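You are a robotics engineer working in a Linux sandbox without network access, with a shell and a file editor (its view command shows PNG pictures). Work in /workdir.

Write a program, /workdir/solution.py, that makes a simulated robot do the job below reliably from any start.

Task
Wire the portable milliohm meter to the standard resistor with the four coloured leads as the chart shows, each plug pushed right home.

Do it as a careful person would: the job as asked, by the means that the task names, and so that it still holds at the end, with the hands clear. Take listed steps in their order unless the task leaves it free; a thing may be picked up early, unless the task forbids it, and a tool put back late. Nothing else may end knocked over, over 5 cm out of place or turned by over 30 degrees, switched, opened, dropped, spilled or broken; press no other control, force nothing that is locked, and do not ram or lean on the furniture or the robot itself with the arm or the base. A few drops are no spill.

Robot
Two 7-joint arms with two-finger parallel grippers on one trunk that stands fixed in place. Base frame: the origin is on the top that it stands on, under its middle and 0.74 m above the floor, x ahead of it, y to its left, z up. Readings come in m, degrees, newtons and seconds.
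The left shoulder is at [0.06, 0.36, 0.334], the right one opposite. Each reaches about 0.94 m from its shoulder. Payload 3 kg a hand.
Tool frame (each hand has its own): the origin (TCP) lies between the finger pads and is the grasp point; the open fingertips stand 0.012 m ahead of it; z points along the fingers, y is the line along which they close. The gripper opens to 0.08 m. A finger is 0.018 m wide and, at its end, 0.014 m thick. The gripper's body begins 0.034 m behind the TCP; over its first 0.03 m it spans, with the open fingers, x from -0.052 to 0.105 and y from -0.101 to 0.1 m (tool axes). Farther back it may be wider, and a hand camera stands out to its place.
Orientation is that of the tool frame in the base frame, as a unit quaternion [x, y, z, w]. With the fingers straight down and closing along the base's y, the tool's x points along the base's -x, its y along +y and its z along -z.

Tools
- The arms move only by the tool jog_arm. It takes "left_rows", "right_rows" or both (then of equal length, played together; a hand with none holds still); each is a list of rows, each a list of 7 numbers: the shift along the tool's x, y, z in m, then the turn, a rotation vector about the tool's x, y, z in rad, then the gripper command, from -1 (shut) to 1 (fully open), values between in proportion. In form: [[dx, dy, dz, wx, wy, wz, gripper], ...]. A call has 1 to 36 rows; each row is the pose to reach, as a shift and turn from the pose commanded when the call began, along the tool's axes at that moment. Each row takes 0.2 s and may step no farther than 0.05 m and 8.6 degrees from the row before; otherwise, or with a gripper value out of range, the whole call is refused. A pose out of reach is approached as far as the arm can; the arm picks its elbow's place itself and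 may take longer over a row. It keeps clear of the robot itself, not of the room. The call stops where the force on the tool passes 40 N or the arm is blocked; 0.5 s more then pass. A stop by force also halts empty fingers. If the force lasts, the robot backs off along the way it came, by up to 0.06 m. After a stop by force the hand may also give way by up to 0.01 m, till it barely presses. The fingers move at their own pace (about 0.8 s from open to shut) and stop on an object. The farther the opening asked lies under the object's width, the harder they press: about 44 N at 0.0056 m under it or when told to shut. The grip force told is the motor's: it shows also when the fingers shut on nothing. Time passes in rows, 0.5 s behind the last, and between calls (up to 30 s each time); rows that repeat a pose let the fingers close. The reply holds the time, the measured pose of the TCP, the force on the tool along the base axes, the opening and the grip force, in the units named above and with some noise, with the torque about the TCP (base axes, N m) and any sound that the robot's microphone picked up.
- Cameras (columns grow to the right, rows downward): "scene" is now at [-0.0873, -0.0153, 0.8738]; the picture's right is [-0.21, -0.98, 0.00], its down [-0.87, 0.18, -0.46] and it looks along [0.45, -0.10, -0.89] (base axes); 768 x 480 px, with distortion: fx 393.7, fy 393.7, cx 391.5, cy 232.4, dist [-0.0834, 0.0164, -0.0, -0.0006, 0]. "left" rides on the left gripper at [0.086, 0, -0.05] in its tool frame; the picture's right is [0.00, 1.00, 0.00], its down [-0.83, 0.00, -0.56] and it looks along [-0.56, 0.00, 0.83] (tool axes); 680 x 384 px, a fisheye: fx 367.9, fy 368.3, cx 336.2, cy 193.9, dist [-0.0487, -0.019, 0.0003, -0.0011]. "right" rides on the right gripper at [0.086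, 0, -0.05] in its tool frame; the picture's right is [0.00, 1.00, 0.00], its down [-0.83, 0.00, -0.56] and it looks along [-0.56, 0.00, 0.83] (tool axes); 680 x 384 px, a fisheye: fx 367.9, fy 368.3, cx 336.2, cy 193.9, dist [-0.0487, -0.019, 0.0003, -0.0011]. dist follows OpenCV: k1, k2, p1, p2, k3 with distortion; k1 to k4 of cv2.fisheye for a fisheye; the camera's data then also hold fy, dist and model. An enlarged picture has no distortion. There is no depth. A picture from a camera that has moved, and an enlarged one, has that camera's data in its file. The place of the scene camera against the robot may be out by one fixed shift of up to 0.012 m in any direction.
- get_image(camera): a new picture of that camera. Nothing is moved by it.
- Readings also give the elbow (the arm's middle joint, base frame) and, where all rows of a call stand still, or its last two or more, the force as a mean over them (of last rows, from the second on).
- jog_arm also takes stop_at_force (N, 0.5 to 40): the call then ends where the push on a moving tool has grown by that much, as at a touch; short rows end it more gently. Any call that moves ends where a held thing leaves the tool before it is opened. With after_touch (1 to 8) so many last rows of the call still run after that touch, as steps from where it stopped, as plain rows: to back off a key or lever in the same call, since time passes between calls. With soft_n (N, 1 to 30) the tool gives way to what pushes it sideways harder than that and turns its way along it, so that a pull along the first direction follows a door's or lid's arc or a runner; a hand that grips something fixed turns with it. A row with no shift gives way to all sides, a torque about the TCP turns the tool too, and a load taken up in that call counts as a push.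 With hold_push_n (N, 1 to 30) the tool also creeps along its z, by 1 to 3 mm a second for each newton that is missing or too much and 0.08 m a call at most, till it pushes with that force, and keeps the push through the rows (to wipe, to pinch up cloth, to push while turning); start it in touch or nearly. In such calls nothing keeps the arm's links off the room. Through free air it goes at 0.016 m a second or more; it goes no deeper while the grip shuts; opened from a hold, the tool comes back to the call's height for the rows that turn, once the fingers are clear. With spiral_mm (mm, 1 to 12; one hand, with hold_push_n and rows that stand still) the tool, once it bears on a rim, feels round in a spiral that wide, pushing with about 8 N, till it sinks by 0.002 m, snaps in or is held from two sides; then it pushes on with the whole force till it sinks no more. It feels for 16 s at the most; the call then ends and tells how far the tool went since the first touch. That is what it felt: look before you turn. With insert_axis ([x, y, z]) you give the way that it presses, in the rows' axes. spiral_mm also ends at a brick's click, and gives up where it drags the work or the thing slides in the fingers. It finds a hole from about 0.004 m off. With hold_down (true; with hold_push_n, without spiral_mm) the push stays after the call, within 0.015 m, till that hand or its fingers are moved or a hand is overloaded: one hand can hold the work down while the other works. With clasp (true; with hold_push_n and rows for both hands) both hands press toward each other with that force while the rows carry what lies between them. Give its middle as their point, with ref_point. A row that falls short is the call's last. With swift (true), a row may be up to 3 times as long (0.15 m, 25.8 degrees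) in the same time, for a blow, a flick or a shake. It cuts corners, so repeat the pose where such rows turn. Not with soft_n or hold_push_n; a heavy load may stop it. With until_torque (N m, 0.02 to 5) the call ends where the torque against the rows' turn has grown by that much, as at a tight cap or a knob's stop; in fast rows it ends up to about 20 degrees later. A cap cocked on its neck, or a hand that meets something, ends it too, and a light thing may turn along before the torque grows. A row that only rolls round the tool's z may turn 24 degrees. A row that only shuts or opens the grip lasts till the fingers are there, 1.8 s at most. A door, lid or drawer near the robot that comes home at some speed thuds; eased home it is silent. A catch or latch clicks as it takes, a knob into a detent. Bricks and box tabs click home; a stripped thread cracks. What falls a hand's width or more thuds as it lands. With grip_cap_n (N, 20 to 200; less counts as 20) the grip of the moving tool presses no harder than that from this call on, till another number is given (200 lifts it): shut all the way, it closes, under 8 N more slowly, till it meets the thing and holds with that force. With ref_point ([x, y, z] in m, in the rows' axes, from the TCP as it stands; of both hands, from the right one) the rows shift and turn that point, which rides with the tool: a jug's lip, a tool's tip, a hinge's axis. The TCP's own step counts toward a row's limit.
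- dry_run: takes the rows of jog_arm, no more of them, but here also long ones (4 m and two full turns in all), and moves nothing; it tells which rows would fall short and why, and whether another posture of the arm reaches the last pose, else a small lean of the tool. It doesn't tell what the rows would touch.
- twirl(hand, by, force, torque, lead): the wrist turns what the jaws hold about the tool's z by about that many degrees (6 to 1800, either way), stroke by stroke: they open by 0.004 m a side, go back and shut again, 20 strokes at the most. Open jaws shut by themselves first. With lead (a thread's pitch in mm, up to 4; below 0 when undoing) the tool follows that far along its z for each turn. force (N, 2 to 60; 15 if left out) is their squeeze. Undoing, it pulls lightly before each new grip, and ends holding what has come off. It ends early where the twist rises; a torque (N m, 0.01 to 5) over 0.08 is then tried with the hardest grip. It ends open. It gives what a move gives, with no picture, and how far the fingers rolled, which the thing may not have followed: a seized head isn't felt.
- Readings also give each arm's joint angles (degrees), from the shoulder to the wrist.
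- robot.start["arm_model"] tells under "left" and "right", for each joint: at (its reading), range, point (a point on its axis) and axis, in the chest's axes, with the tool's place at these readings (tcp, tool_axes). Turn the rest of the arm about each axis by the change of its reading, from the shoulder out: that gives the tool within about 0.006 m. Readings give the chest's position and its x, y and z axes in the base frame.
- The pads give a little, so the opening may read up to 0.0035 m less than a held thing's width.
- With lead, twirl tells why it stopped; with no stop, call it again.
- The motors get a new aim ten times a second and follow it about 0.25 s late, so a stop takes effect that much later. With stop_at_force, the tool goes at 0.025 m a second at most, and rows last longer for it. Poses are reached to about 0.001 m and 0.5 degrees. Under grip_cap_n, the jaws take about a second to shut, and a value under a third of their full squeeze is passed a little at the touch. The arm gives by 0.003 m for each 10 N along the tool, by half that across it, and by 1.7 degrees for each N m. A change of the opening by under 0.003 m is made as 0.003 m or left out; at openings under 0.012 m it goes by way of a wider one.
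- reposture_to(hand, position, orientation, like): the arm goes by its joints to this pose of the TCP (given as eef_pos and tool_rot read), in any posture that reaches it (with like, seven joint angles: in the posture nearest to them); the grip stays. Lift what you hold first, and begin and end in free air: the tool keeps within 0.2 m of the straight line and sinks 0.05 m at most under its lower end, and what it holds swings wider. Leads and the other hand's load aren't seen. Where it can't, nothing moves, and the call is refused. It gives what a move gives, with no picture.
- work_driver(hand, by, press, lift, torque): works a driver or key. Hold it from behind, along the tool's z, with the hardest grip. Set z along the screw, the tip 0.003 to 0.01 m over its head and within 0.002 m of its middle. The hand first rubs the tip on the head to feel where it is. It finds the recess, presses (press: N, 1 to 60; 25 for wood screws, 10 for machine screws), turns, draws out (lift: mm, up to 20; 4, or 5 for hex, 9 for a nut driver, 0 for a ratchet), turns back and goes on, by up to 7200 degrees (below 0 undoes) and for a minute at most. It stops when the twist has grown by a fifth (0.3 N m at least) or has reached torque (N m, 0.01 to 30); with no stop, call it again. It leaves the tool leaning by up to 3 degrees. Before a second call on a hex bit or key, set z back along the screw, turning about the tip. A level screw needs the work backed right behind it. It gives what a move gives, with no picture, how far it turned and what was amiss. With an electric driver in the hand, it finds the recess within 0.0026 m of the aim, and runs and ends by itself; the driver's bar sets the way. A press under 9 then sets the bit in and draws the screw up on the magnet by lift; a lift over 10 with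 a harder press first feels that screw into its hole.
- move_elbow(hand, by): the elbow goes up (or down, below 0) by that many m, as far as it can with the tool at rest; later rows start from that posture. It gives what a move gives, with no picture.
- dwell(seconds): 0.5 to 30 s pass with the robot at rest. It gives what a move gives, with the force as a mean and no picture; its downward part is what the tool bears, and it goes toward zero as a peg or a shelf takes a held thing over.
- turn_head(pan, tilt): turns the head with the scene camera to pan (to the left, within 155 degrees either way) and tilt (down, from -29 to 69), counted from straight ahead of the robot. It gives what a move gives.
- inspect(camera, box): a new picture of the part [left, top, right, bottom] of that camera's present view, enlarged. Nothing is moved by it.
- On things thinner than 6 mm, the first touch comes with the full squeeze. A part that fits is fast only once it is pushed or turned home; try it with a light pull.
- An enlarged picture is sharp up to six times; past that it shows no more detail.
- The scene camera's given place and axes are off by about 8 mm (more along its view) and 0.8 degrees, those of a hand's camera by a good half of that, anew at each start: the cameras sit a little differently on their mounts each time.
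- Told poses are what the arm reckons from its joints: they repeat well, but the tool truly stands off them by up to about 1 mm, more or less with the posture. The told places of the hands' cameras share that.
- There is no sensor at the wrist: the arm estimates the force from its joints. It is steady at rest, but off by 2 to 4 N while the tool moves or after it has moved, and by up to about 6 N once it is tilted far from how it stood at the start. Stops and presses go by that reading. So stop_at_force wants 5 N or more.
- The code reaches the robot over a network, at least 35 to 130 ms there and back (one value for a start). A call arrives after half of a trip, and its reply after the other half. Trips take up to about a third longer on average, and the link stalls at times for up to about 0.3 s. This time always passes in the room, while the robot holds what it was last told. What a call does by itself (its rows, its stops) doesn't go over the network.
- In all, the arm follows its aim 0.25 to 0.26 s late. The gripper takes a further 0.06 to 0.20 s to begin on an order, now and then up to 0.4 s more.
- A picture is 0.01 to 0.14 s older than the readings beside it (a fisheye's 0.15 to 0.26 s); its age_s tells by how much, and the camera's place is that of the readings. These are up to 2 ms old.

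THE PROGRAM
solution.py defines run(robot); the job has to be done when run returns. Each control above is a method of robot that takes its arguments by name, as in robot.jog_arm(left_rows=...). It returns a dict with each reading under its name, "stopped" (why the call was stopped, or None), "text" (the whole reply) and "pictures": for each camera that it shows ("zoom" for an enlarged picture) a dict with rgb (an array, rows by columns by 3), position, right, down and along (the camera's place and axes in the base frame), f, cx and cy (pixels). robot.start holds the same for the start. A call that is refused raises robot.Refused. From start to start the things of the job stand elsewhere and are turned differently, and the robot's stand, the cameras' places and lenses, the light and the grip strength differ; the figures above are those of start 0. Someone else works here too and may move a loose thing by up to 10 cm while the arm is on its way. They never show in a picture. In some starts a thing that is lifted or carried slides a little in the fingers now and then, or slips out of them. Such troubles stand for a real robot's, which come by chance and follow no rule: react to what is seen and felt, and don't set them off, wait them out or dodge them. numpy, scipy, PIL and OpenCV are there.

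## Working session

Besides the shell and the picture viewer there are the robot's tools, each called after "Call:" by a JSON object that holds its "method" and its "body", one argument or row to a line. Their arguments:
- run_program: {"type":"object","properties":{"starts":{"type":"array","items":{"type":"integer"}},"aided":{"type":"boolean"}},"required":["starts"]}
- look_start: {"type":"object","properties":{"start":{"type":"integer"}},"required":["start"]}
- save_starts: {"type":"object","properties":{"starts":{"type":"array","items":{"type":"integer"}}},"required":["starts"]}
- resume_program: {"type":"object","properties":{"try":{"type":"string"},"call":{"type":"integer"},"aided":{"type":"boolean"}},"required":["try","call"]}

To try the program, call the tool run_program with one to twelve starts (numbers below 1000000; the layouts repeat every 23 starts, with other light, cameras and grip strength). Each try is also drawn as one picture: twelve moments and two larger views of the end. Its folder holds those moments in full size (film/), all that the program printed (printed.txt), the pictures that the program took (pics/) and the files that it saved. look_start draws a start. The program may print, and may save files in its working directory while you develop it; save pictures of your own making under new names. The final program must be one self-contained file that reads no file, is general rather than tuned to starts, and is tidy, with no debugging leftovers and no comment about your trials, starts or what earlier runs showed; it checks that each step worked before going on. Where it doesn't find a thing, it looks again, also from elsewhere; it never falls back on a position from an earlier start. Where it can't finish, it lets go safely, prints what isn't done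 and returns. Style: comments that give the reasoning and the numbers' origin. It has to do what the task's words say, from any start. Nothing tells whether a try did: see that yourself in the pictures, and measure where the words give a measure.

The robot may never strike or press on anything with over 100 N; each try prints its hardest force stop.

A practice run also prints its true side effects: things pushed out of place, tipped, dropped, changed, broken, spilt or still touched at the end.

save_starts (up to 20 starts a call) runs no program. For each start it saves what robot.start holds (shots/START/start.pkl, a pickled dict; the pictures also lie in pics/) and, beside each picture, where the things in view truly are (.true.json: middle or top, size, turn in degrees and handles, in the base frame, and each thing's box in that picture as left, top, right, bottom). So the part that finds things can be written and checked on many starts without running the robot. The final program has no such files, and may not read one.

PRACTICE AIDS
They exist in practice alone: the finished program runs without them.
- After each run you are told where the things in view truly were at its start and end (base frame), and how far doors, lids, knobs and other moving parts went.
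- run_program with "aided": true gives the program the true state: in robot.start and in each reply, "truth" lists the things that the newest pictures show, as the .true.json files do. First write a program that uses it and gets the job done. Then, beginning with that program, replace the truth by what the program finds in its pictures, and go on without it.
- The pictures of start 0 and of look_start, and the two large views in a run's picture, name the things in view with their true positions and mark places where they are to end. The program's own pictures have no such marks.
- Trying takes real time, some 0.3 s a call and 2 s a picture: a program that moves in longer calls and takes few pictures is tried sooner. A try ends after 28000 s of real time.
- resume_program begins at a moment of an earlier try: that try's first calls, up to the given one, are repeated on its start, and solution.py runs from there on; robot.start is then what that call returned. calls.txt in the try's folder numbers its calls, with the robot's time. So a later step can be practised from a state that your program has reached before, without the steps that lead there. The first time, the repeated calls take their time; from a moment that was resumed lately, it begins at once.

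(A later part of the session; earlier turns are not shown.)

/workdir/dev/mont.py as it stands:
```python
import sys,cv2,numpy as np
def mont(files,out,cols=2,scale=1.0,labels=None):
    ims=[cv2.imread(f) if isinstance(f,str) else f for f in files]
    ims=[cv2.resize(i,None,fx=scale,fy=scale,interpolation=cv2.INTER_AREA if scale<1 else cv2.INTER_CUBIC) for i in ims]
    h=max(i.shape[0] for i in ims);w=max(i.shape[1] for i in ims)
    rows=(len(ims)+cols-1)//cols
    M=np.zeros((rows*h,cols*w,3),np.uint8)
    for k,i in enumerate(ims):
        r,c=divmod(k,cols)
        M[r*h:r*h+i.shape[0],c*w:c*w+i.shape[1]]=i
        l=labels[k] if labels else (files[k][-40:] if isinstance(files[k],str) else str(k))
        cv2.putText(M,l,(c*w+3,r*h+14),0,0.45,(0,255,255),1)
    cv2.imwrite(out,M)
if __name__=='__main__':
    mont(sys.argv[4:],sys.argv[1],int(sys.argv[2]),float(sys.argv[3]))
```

View /tmp/a.png

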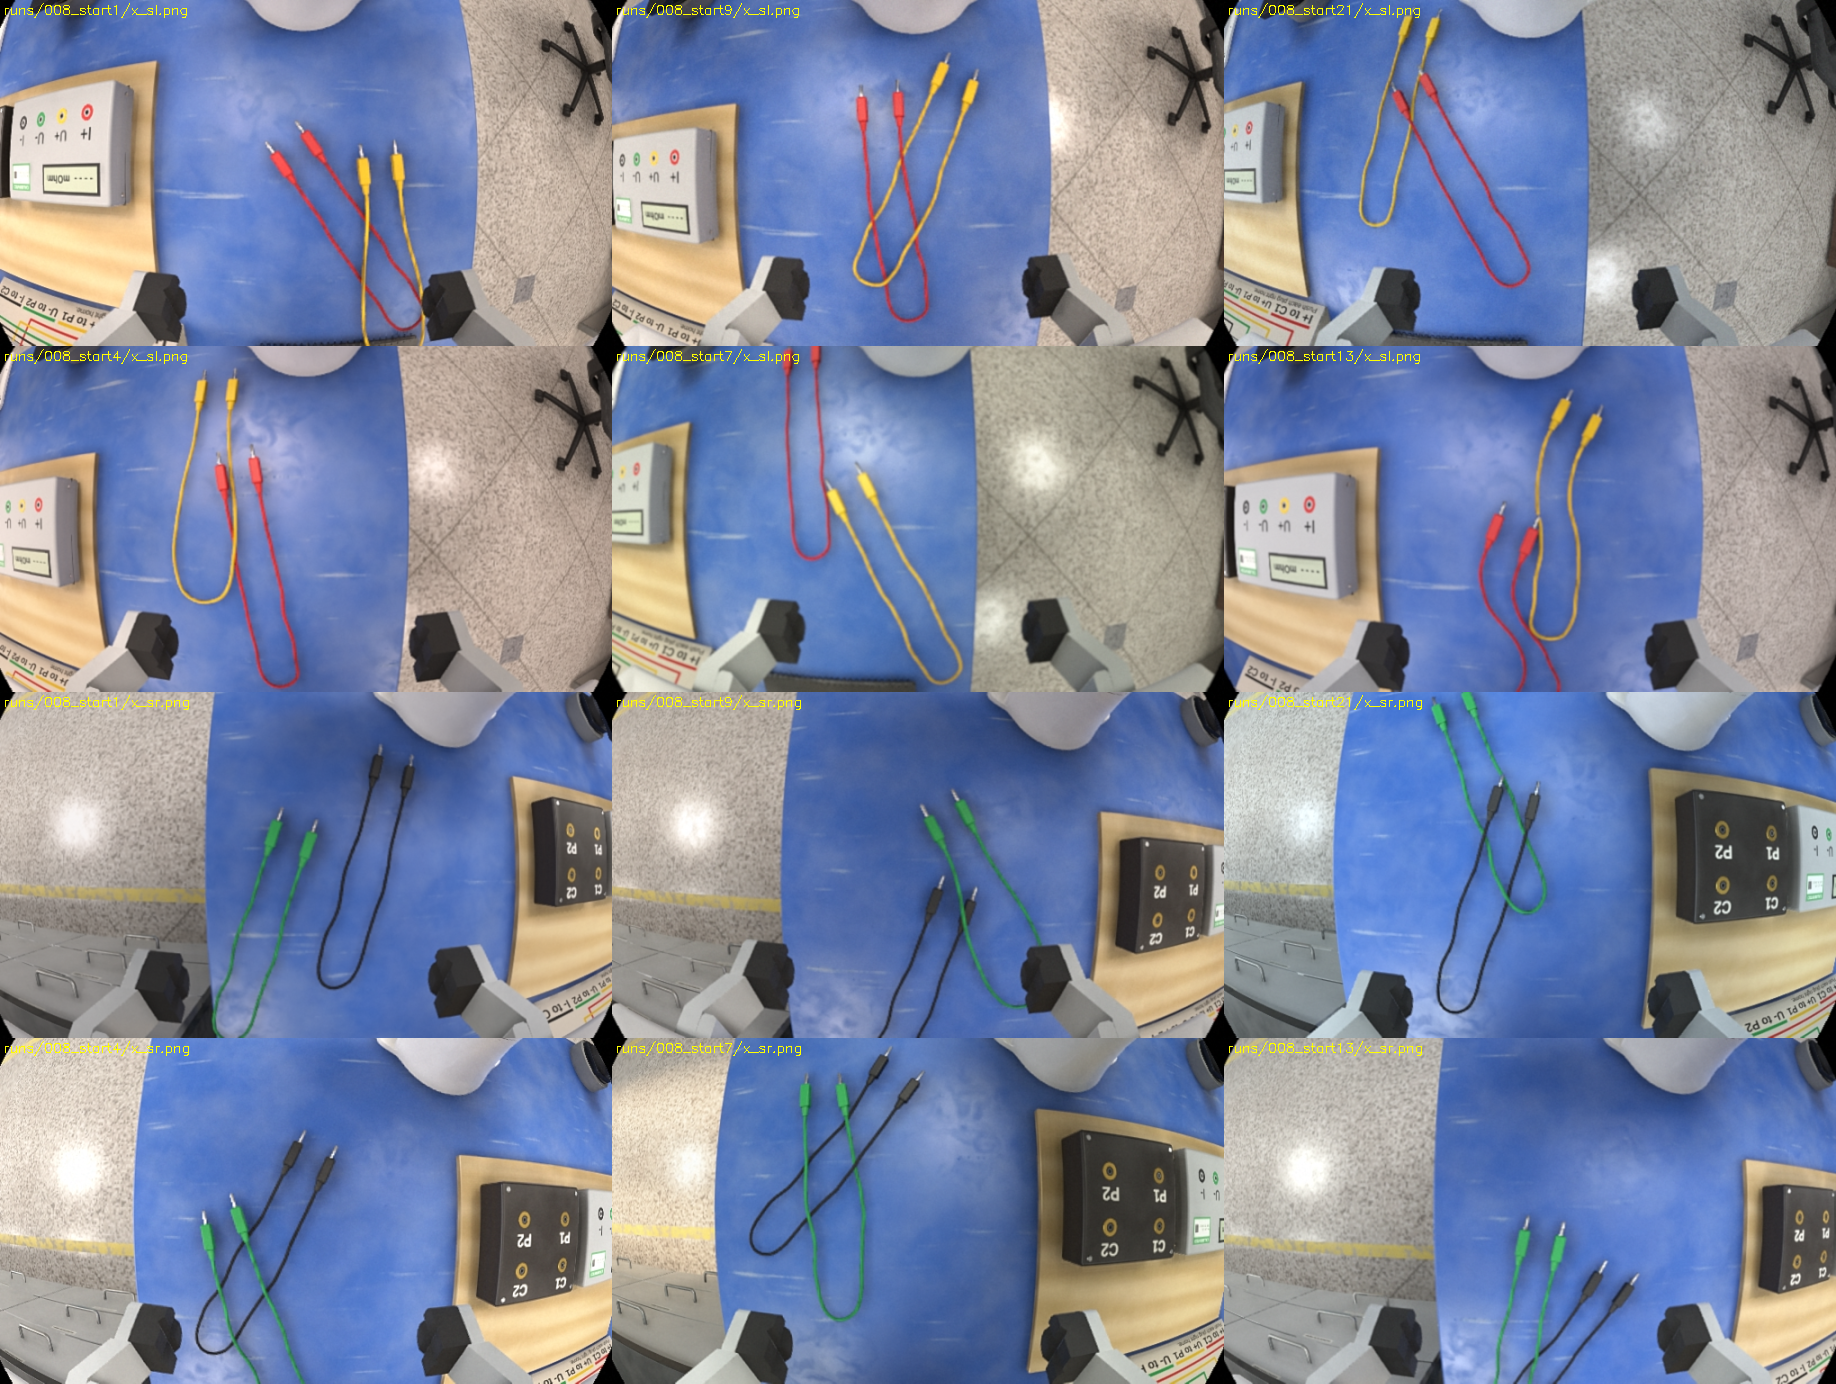

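View /tmp/b.png

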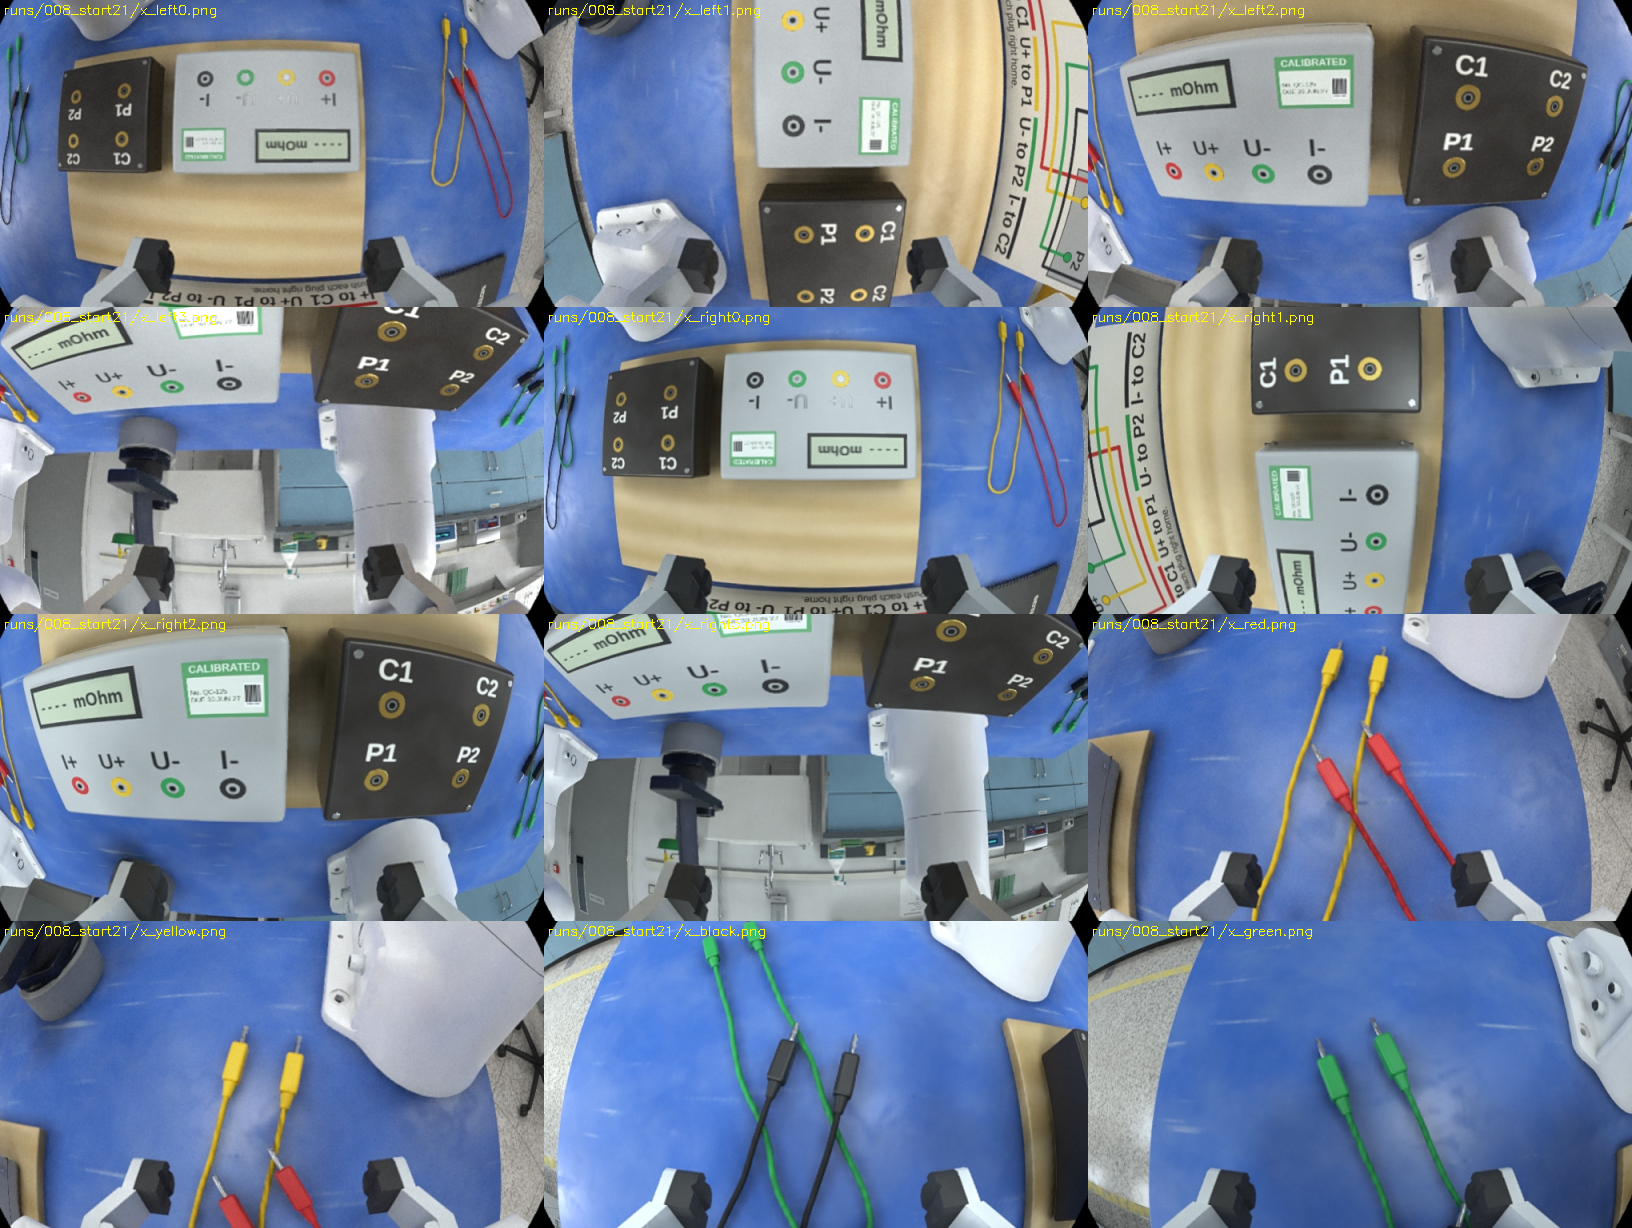

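```bash
mkdir -p /workdir/src; cd /workdir/src; cat > 10_geometry.py <<'E'
import itertools

import cv2
import numpy as np
from scipy.optimize import least_squares
from scipy.spatial.transform import Rotation

UP = np.array([0.0, 0.0, 1.0])

# The chart: lead colour -> (socket of the meter, socket of the resistor).
CHART = {"red": ("I+", "C1"), "yellow": ("U+", "P1"), "green": ("U-", "P2"), "black": ("I-", "C2")}

# Sizes of the parts (m), measured in enlarged pictures. A panel's frame has its origin in the
# panel's middle, x toward the top of its lettering and y to the reader's left.
PANEL_HEIGHT = 0.068
BOARD_HEIGHT = 0.012
PANEL_HALF = {"meter": (0.070, 0.105), "resistor": (0.070, 0.075)}
SOCKETS = {
    "I+": ("meter", "red", (-0.035, 0.0675)),
    "U+": ("meter", "yellow", (-0.035, 0.0225)),
    "U-": ("meter", "green", (-0.035, -0.0225)),
    "I-": ("meter", "black", (-0.035, -0.0675)),
    "C1": ("resistor", "brass", (0.030, 0.040)),
    "P1": ("resistor", "brass", (-0.028, 0.040)),
    "C2": ("resistor", "brass", (0.030, -0.040)),
    "P2": ("resistor", "brass", (-0.028, -0.040)),
}
COLLAR_RADIUS = 0.0093
COLLAR_HEIGHT = PANEL_HEIGHT + 0.0004


# ---------------------------------------------------------------------------- geometry

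def unit(vector):
    vector = np.asarray(vector, float)
    return vector / np.linalg.norm(vector, axis=-1, keepdims=True)


def heading(yaw):
    """The level unit vector of a direction given in degrees from x toward y."""
    yaw = np.radians(yaw)
    return np.stack([np.cos(yaw), np.sin(yaw), np.zeros_like(yaw)], -1)


def yaw_of(vector):
    return float(np.degrees(np.arctan2(vector[1], vector[0])))


def wrap(angle, middle=0.0):
    return (angle - middle + 180.0) % 360.0 - 180.0 + middle


def turn2d(yaw):
    cos, sin, _ = heading(yaw)
    return np.array([[cos, -sin], [sin, cos]])


def on_panel(pose, local, height=COLLAR_HEIGHT):
    """Base-frame points of panel-frame points, for a panel at pose (x, y, yaw)."""
    flat = np.asarray(local) @ turn2d(pose[2]).T + pose[:2]
    return np.concatenate([flat, np.full(flat.shape[:-1] + (1,), height)], -1)


def ramp(value, low, high):
    return np.clip((value - low) / (high - low), 0.0, 1.0)


def level_grid(middle, half, step, height, yaw=0.0):
    """A raster of points on a level plane: rows run along its x, columns along its y."""
    along_x, along_y = (np.arange(-round(h / step), round(h / step) + 1) * step for h in half)
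    local = np.stack(np.meshgrid(along_x, along_y, indexing="ij"), -1)
    return on_panel(np.array([middle[0], middle[1], yaw]), local, height).astype(np.float32)


class View:
    """A picture with its camera. mount is that camera's error (shift, turn) in its own axes."""

    def __init__(self, picture, mount=np.zeros(6)):
        self.picture = picture
        self.rgb = np.asarray(picture["rgb"], np.float32)
        told = np.column_stack([picture["right"], picture["down"], picture["along"]])
        self.origin = np.asarray(picture["position"]) + told @ mount[:3]
        self.axes = told @ Rotation.from_rotvec(mount[3:]).as_matrix()
        self.focal = np.array([picture["f"], picture.get("fy", picture["f"])])
        self.centre = np.array([picture["cx"], picture["cy"]])
        self.size = np.array(self.rgb.shape[1::-1])
        self.colours = {}

    def project(self, points):
        local = (np.asarray(points) - self.origin) @ self.axes
        flat = local[..., :2] / np.maximum(local[..., 2:], 1e-4)
        model, dist = self.picture.get("model"), self.picture.get("dist")
        if dist is not None:
            radius = np.maximum(np.hypot(flat[..., :1], flat[..., 1:]), 1e-9)
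            if model == "fisheye":
                angle = np.arctan(radius)
                flat = flat * (angle / radius * np.polyval([*dist[::-1], 1.0], angle * angle))
            else:
                # The tangential terms come to less than a pixel.
                flat = flat * np.polyval([dist[4], dist[1], dist[0], 1.0], radius * radius)
        return flat * self.focal + self.centre

    def shows(self, points, margin=2):
        pixels = self.project(points)
        return np.all((pixels > margin) & (pixels < self.size - 1 - margin), -1)

    def sample(self, points, image=None):
        """The picture's (or image's) values at base-frame points; 0 outside the picture."""
        image = self.rgb if image is None else image
        pixels = np.clip(self.project(points), -9, 9999).astype(np.float32)
        values = cv2.remap(image, pixels.reshape(-1, pixels.shape[-2], 2), None, cv2.INTER_LINEAR)
        return values.reshape(pixels.shape[:-1] + image.shape[2:])
E
cat > 20_sockets.py <<'E'


# ---------------------------------------------------------------------------- sockets

def peak_offset(profiles):
    """Sub-sample place of each row's maximum, by a parabola through its three top values."""
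    rows = np.arange(len(profiles))
    top = np.clip(profiles.argmax(1), 1, profiles.shape[1] - 2)
    before, at, after = (profiles[rows, top + k] for k in (-1, 0, 1))
    return top + np.clip(0.5 * (before - after) / np.minimum(before - 2 * at + after, -1e-9), -1, 1)


def fit_collar(view, guess):
    """Fits a circle to a collar's outer edge. Gives its middle and the share of the edge seen."""
    spokes = heading(np.arange(0.0, 360.0, 7.5))
    step = 0.0002
    radii = COLLAR_RADIUS + np.arange(-12, 13) * step
    middle = np.array([guess[0], guess[1], COLLAR_HEIGHT])
    for _ in range(2):
        colours = view.sample(middle + spokes[:, None] * radii[:, None])
        contrast = unit(np.median(colours[:, -1] - colours[:, 0], 0) + 1e-6)
        edge = (peak_offset(np.gradient(colours @ contrast, axis=1)) - 12) * step
        terms = np.column_stack([spokes[:, :2], np.ones(len(spokes))])
        weight = np.ones(len(spokes))
        for _ in range(6):
            fit = np.linalg.lstsq(terms * weight[:, None], edge * weight, rcond=None)[0]
            miss = np.abs(edge - terms @ fit)
            weight = 1.0 / (1.0 + (miss / 0.0004) ** 2)
        middle[:2] += fit[:2]
    return middle, float(np.mean(miss < 0.0005)) * (abs(fit[2]) < 0.001)


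def collar_kind(ring, panel):
    """Names a collar from its colour against that of the panel round it."""
    red, green, blue = ring / (panel + 1.0)
    if red + green > 2.7 or (red > 1.25 * blue and green > 1.1 * blue and blue > 0.85):
        return "brass"
    if red > 1.3 * green:
        return "red"
    if green > 1.15 * red:
        return "green"
    return "yellow" if green > 1.15 * blue else "black"


def find_collars(view, middle, half):
    """All free socket collars within a level window, as (middle, kind)."""
    step = 0.001
    grid = level_grid(middle, half, step, COLLAR_HEIGHT)
    plan = view.sample(grid)
    radius = np.hypot(*np.mgrid[-14:15, -14:15]) * step
    zones = []
    # A collar is an even ring from 5 to 9.3 mm, on an even panel, round a middle of another colour.
    for inner, outer in ((0.0, 0.004), (0.006, 0.0083), (0.0108, 0.0128)):
        kernel = ((radius >= inner) & (radius <= outer)).astype(np.float32)
        kernel /= kernel.sum()
        mean = cv2.filter2D(plan, -1, kernel)
        zones.append((mean, (cv2.filter2D(plan * plan, -1, kernel) - mean * mean).sum(2)))
    (core, _), (ring, ring_spread), (panel, panel_spread) = zones
    contrast = np.minimum(((ring - panel) ** 2).sum(2), 6.0 * ((ring - core) ** 2).sum(2))
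    score = contrast / (ring_spread + panel_spread + 100.0)
    collars = []
    for row, col in np.argwhere((score > 1.2) & (score == cv2.dilate(score, np.ones((15, 15))))):
        place, seen = fit_collar(view, grid[row, col])
        if seen > 0.7:
            collars.append((place, collar_kind(ring[row, col], panel[row, col])))
    return collars


def match_panel(view, collars, panel):
    """The pose of a panel all of whose four sockets are among the collars, or None."""
    names = [name for name in SOCKETS if SOCKETS[name][0] == panel]
    layout = np.array([SOCKETS[name][2] for name in names])
    poses = []
    for (first, _), (last, _) in itertools.permutations(collars, 2):
        yaw = wrap(yaw_of(last - first) - yaw_of(layout[-1] - layout[0]))
        pose = np.array([*((first + last)[:2] - turn2d(yaw) @ (layout[0] + layout[-1])) / 2, yaw])
        nearest = [min(collars, key=lambda collar: np.linalg.norm(collar[0] - place))
                   for place in on_panel(pose, layout)]
        misses = np.linalg.norm([place for place, _ in nearest] - on_panel(pose, layout), axis=1)
        # Glare may bleach one collar's colour.
        alike = sum(kind == SOCKETS[name][1] for (_, kind), name in zip(nearest, names))
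        if misses.max() < 0.005 and alike >= 3:
            poses.append(pose)

    def lettering(pose):
        # The resistor's sockets fit both ways round; each label stands 20 mm above its socket.
        labels = on_panel(pose, layout + (0.020, 0.0))
        return sum(view.sample(level_grid(label, (0.007, 0.010), 0.001, PANEL_HEIGHT, pose[2])).std()
                   for label in labels)

    return max(poses, key=lettering, default=None)


def calibrate(sightings, panels):
    """Solves for a hand camera's mounting error and the panels' poses from (picture, socket, pixel).

    The sockets stand still while the hand turns over them, so what seems to move is that error.
    """
    def unpack(values):
        return values[:6], dict(zip(panels, values[6:].reshape(-1, 3)))

    def misses(values):
        mount, poses = unpack(values)
        # Priors as the maker gives them (3 mm and 0.3 degrees an axis); a sighting is good to
        # 0.5 mm, as the arm's own reckoning is.
        out = [mount[:3] / 0.003, mount[3:] / 0.005]
        for picture, names, pixels in sightings:
            view = View({**picture, "rgb": np.zeros((1, 1, 3))}, mount)
            places = np.array([on_panel(poses[SOCKETS[n][0]], SOCKETS[n][2]) for n in names])
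            metres = np.linalg.norm(places - view.origin, axis=1, keepdims=True) / view.focal
            out.append(((view.project(places) - pixels) * metres / 0.0005).ravel())
        return np.concatenate(out)

    start = np.concatenate([np.zeros(6), *panels.values()])
    fit = least_squares(misses, start, loss="soft_l1", f_scale=2.0, x_scale="jac")
    return (*unpack(fit.x), 0.0005 * float(np.sqrt(np.mean(fit.fun[6:] ** 2))))
E
cd ../dev; cat > lib.py <<'E'
import glob,pickle,time,sys,os
for f in sorted(glob.glob('/workdir/src/[0-9]*.py')): exec(compile(open(f).read(),f,'exec'))
np.set_printoptions(precision=4,suppress=True,linewidth=200)
def load(f): return pickle.load(open(f,'rb'))
from mont import mont
E
cat > t2.py <<'E'
from lib import *
for s in (1,4,7,9,13,21):
  for h in ('left','right'):
    t=time.time()
    ds=[load(f'../runs/008_start{s}/x_{h}{i}.pkl') for i in range(4)]
    v=View(ds[0]['pic'])
    col=find_collars(v,(0.32,-0.1),(0.18,0.36))
    panels={p:match_panel(v,col,p) for p in PANEL_HALF}
    print(s,h,[k for _,k in col],panels,time.time()-t)
    if any(p is None for p in panels.values()): continue
    S=[]
    for d in ds:
        v=View(d['pic']); col=find_collars(v,(panels['meter']+panels['resistor'])/2,(0.08,0.22)); N=[];P=[]
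        for n,(pn,k,l) in SOCKETS.items():
            e=on_panel(panels[pn],l)
            for c,kk in col:
                if np.linalg.norm(c-e)<0.021: N.append(n);P.append(v.project(c))
        S.append((d['pic'],N,np.array(P)))
    m,P,rms=calibrate(S,panels)
    T={t['name']:t['centre'] for t in ds[0]['truth']}
    print('    ',[len(s[1]) for s in S],m[:3]*1000,np.degrees(m[3:]),'rms %.2f'%(rms*1000),(P['meter'][:2]-T['portable milliohm meter'][:2])*1000,(P['resistor'][:2]-T['standard resistor'][:2])*1000,P['meter'][2].round(2),P['resistor'][2].round(2),'%.2f'%(time.time()-t))
    v=View(ds[2]['pic'],m)
    print('    ',np.array([(fit_collar(v,on_panel(P[pn],l))[0]-on_panel(P[pn],l))[:2]*1000 for n,(pn,k,l) in SOCKETS.items()]).round(1).ravel())
E
python3 t2.py
```

```text
1 left ['black', 'green', 'yellow', 'red', 'brass', 'brass', 'brass', 'brass'] {'meter': array([ 0.2667,  0.0469, -0.0679]), 'resistor': array([ 0.2666, -0.1637,  0.097 ])} 0.21950054168701172
     [8, 6, 8, 8] [-1.7711 -0.7987  0.1722] [-0.2661  0.7323  0.0389] rms 0.49 [0.0583 0.2406] [ 0.5816 -1.2001] -0.02 0.17 0.46
     [ 0.6  0.4  0.5  0.5  0.5  0.3  0.3  0.   0.6  0.5 -0.1  0.2  0.3 -1.  -0.4 -1.1]
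1 right ['black', 'green', 'yellow', 'red', 'brass', 'brass', 'brass', 'brass'] {'meter': array([0.2619, 0.0526, 0.0657]), 'resistor': array([ 0.2619, -0.1583,  0.0638])} 0.21654272079467773
     [8, 6, 8, 8] [-2.8643  7.0208  2.3101] [0.2184 0.271  0.3376] rms 0.45 [1.3519 0.8802] [1.1447 1.196 ] 0.09 -0.31 0.47
     [-0.7  0.3 -0.6 -0.1 -0.6 -0.2 -0.6 -0.2 -0.6  0.3 -0.2  0.  -0.4  1.2  0.5  0.9]
4 left ['yellow', 'red', 'black', 'green', 'brass', 'brass', 'brass', 'brass'] {'meter': array([ 0.3165, -0.0532,  0.7016]), 'resistor': array([ 0.3188, -0.2631,  0.7494])} 0.20392155647277832
     [8, 6, 8, 8] [ 3.6606  1.4774 -1.1462] [0.0846 0.0869 0.2027] rms 0.32 [0.436  1.2426] [2.2758 0.4864] 0.53 0.41 0.45
     [ 0.1  0.8  0.2  0.5 -0.   0.4  0.   0.2  0.3 -0.1  0.1 -0.1  0.5 -1.   0.4 -0.8]
4 right ['black', 'green', 'yellow', 'red', 'brass', 'brass', 'brass', 'brass'] {'meter': array([ 0.3151, -0.05  , -0.1268]), 'resistor': array([ 0.3146, -0.2614, -0.1981])} 0.21023130416870117
     [8, 5, 8, 8] [1.6736 1.8673 1.3496] [-0.0182 -0.1082 -0.2078] rms 0.29 [0.0549 0.8241] [0.3243 0.3181] 0.01 0.1 0.46
     [ 0.4  0.5  0.4  0.4  0.3  0.3  0.3  0.2  0.2  0.2  0.2  0.4 -0.2  0.  -0.   0.2]
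7 left ['green', 'yellow', 'red', 'black', 'brass', 'brass', 'brass', 'brass'] {'meter': array([ 0.2643, -0.1009,  0.3338]), 'resistor': array([ 0.2646, -0.3043,  0.3397])} 0.2025434970855713
     [8, 7, 8, 7] [ 2.4378  4.4685 -8.5074] [-0.1898 -0.3431  0.3717] rms 0.20 [ 0.1811 -0.1614] [0.0431 0.1281] 0.03 -0.02 0.44
     [ 0.1 -0.3  0.1 -0.2  0.  -0.1 -0.1  0.  -0.3 -0.3  0.2 -0.1 -0.4  0.1  0.2  0.3]
7 right ['black', 'green', 'yellow', 'red', 'brass', 'brass', 'brass', 'brass'] {'meter': array([ 0.2628, -0.0996, -0.0702]), 'resistor': array([ 0.2638, -0.316 ,  0.0242])} 0.20452594757080078
     [8, 5, 8, 8] [-0.4947  1.9249  8.8687] [ 0.0491  0.0003 -0.3368] rms 0.35 [ 0.0964 -0.4331] [ 1.0509 -0.5087] 0.23 0.4 0.45
     [-0.6  1.4 -0.3  1.1 -0.3  1.1 -0.2  1.   0.1  0.3  0.   0.6 -0.2 -0.2 -0.   0.2]
9 left ['black', 'green', 'yellow', 'red', 'brass', 'brass', 'brass', 'brass'] {'meter': array([ 0.314 , -0.0053,  0.4775]), 'resistor': array([ 0.3138, -0.2073,  0.4754])} 0.21378850936889648
     [8, 7, 8, 8] [ -0.2567   2.3247 -12.0811] [-0.289   0.3056  0.4347] rms 0.15 [-0.1384  0.0252] [-0.2147 -0.0391] 0.04 -0.06 0.46
     [-0.4  0.  -0.2 -0.1 -0.2 -0.1 -0.1 -0.1 -0.  -0.   0.3 -0.   0.3 -0.   0.6  0. ]
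9 right ['black', 'green', 'yellow', 'red', 'brass', 'brass', 'brass', 'brass'] {'meter': array([ 0.3134, -0.0039, -0.5347]), 'resistor': array([ 0.3111, -0.2108, -0.577 ])} 0.2083737850189209
     [8, 6, 8, 8] [ 2.2376  6.4166 -3.5448] [ 0.146   0.1164 -0.6351] rms 0.22 [0.4396 0.306 ] [0.8604 0.8152] 0.19 0.14 0.46
     [-0.4 -0.4 -0.3 -0.2 -0.4 -0.  -0.2  0.2 -0.2  0.2  0.2  0.  -0.3  0.1  0.2  0.3]
13 left ['black', 'green', 'yellow', 'red', 'brass', 'brass', 'brass', 'brass'] {'meter': array([0.3181, 0.0504, 0.2105]), 'resistor': array([ 0.3194, -0.1614,  0.2292])} 0.2089533805847168
     [8, 6, 8, 7] [-0.1904 -0.7772  2.1529] [0.1359 0.1485 0.2769] rms 0.21 [0.5906 0.1353] [ 0.6073 -0.1746] 0.04 -0.01 0.44
     [-0.6  0.3 -0.4  0.2 -0.4  0.1 -0.5  0.   0.1  0.   0.   0.1  0.1 -0.4  0.3 -0.6]
13 right ['black', 'green', 'yellow', 'red', 'brass', 'brass', 'brass', 'brass'] {'meter': array([ 0.3144,  0.0567, -0.0447]), 'resistor': array([ 0.3142, -0.1555, -0.1242])} 0.20823383331298828
     [8, 5, 8, 7] [-3.7247  0.9395  0.5881] [-0.3837 -0.5197  0.1316] rms 0.21 [ 1.0334 -1.2159] [ 0.165  -1.7963] -0.36 -0.29 0.46
     [-0.1 -0.5  0.3 -0.5  0.2 -0.4  0.2 -0.4  0.2  0.3  0.3  0.1  0.1 -0.1  0.3 -0.1]
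21 left ['red', 'black', 'green', 'yellow', 'brass', 'brass', 'brass', 'brass'] {'meter': array([ 0.2746, -0.1024, -0.1368]), 'resistor': array([ 0.2732, -0.3031,  0.2054])} 0.2082078456878662
     [8, 7, 8, 8] [  0.9042  -1.2416 -13.6186] [0.3604 0.1828 0.2693] rms 0.37 [ 0.6222 -0.1777] [0.0725 0.3373] -0.15 -0.14 0.46
     [ 0.7 -0.4  0.4 -0.   0.1  0.3 -0.2  0.5 -0.7 -0.1 -0.7  0.  -1.2 -0.1 -1.1 -0.1]
21 right ['yellow', 'red', 'black', 'green', 'brass', 'brass', 'brass', 'brass'] {'meter': array([ 0.2684, -0.0944,  0.1382]), 'resistor': array([ 0.2692, -0.3052, -0.1142])} 0.2109079360961914
     [8, 5, 8, 8] [ 1.087  -2.7543  2.1523] [-0.4395 -0.9244  0.3166] rms 0.25 [1.8114 1.4756] [0.4378 0.5731] -0.42 -0.48 0.45
     [-0.4  0.8 -0.2  0.4 -0.3  0.  -0.2 -0.3 -0.2  0.  -0.3  0.1 -0.2 -0.2 -0.   0.1]
```

```bash
cd /workdir/dev; cat >> lib.py <<'E'
def true_plugs(truth):
    out=[]
    for t in truth:
        if 'banana' in t['name']:
            a=heading(t['yaw']-90.0); out.append((t['name'].split()[0],np.array(t['centre'])-0.008*a,a,t))
    return out
E
cat > t3.py <<'E'
from lib import *
import collections
S=collections.defaultdict(list); MO={}
for s in (1,4,7,9,13,21):
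  for h in ('left','right'):
    ds=[load(f'../runs/008_start{s}/x_{h}{i}.pkl') for i in range(4)]
    v=View(ds[0]['pic']); col=find_collars(v,(0.32,-0.1),(0.18,0.36)); panels={p:match_panel(v,col,p) for p in PANEL_HALF}
    SS=[]
    for d in ds:
        v=View(d['pic']); col=find_collars(v,(panels['meter']+panels['resistor'])/2,(0.08,0.22)); N=[];P=[]
        for n,(pn,k,l) in SOCKETS.items():
            e=on_panel(panels[pn],l)
            for c,kk in col:
                if np.linalg.norm(c-e)<0.021: N.append(n);P.append(v.project(c))
        SS.append((d['pic'],N,np.array(P)))
    m,P,rms=calibrate(SS,panels); MO[s,h]=m
    for tag in ([h+'_s',h+'0',h+'1']+(['red','yellow'] if h=='left' else ['black','green'])):
        d=load(f'../runs/008_start{s}/x_{tag}.pkl'); v=View(d['pic'],m)
        for c,p,a,t in true_plugs(d['truth']):
            q=p+a*np.linspace(-0.008,0.008,3)[:,None]
            if v.shows(q,5).all() and v.project(q)[0,1]<285: S[c]+=list(v.sample(q)); S['table']+=list(v.sample(q+a*0.06))
        if tag==h+'0':
            S['wood']+=list(v.sample(level_grid(P['meter'][:2]+[0.13,-0.09],(0.03,0.1),0.01,0.012)).reshape(-1,3))
            S['res']+=list(v.sample(level_grid(P['resistor'][:2],(0.05,0.015),0.01,0.068)).reshape(-1,3))
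pickle.dump(MO,open('mounts8.pkl','wb'))
np.set_printoptions(precision=2)
for k,a in S.items():
    a=np.array(a,np.float32); a=a[a.sum(1)>0]; hsv=cv2.cvtColor(a[None]/255,cv2.COLOR_RGB2HSV)[0]; hsv[:,0]=wrap(hsv[:,0],120)
    pc=[1,10,50,90,99]
    print(k,len(a),'H',np.percentile(hsv[:,0],pc),'S',np.percentile(hsv[:,1],pc),'V',np.percentile(hsv[:,2],pc))
E
python3 t3.py
```

```text
yellow 165 H [41.9  42.69 44.87 49.84 52.98] S [0.59 0.68 0.78 0.83 0.86] V [0.51 0.59 0.85 1.   1.  ]
table 578 H [105.59 219.35 222.31 225.48 230.43] S [0.22 0.34 0.51 0.6  0.64] V [0.37 0.53 0.68 0.79 0.89]
red 153 H [-4.89 -3.75 -0.74  1.55  3.23] S [0.59 0.61 0.69 0.76 0.8 ] V [0.48 0.52 0.75 0.94 1.  ]
black 162 H [-47.48 -24.18  72.43 250.6  288.28] S [0.01 0.02 0.05 0.22 0.41] V [0.1  0.15 0.21 0.33 0.39]
green 147 H [132.68 134.27 137.29 144.02 146.  ] S [0.49 0.57 0.62 0.7  0.75] V [0.3  0.4  0.53 0.69 0.78]
wood 1764 H [32.72 34.13 37.39 42.9  45.65] S [0.24 0.3  0.37 0.42 0.45] V [0.65 0.73 0.81 0.95 1.  ]
res 660 H [  2.94  15.2   25.79  51.18 144.1 ] S [0.01 0.04 0.12 0.18 0.22] V [0.18 0.21 0.27 0.36 0.45]
```

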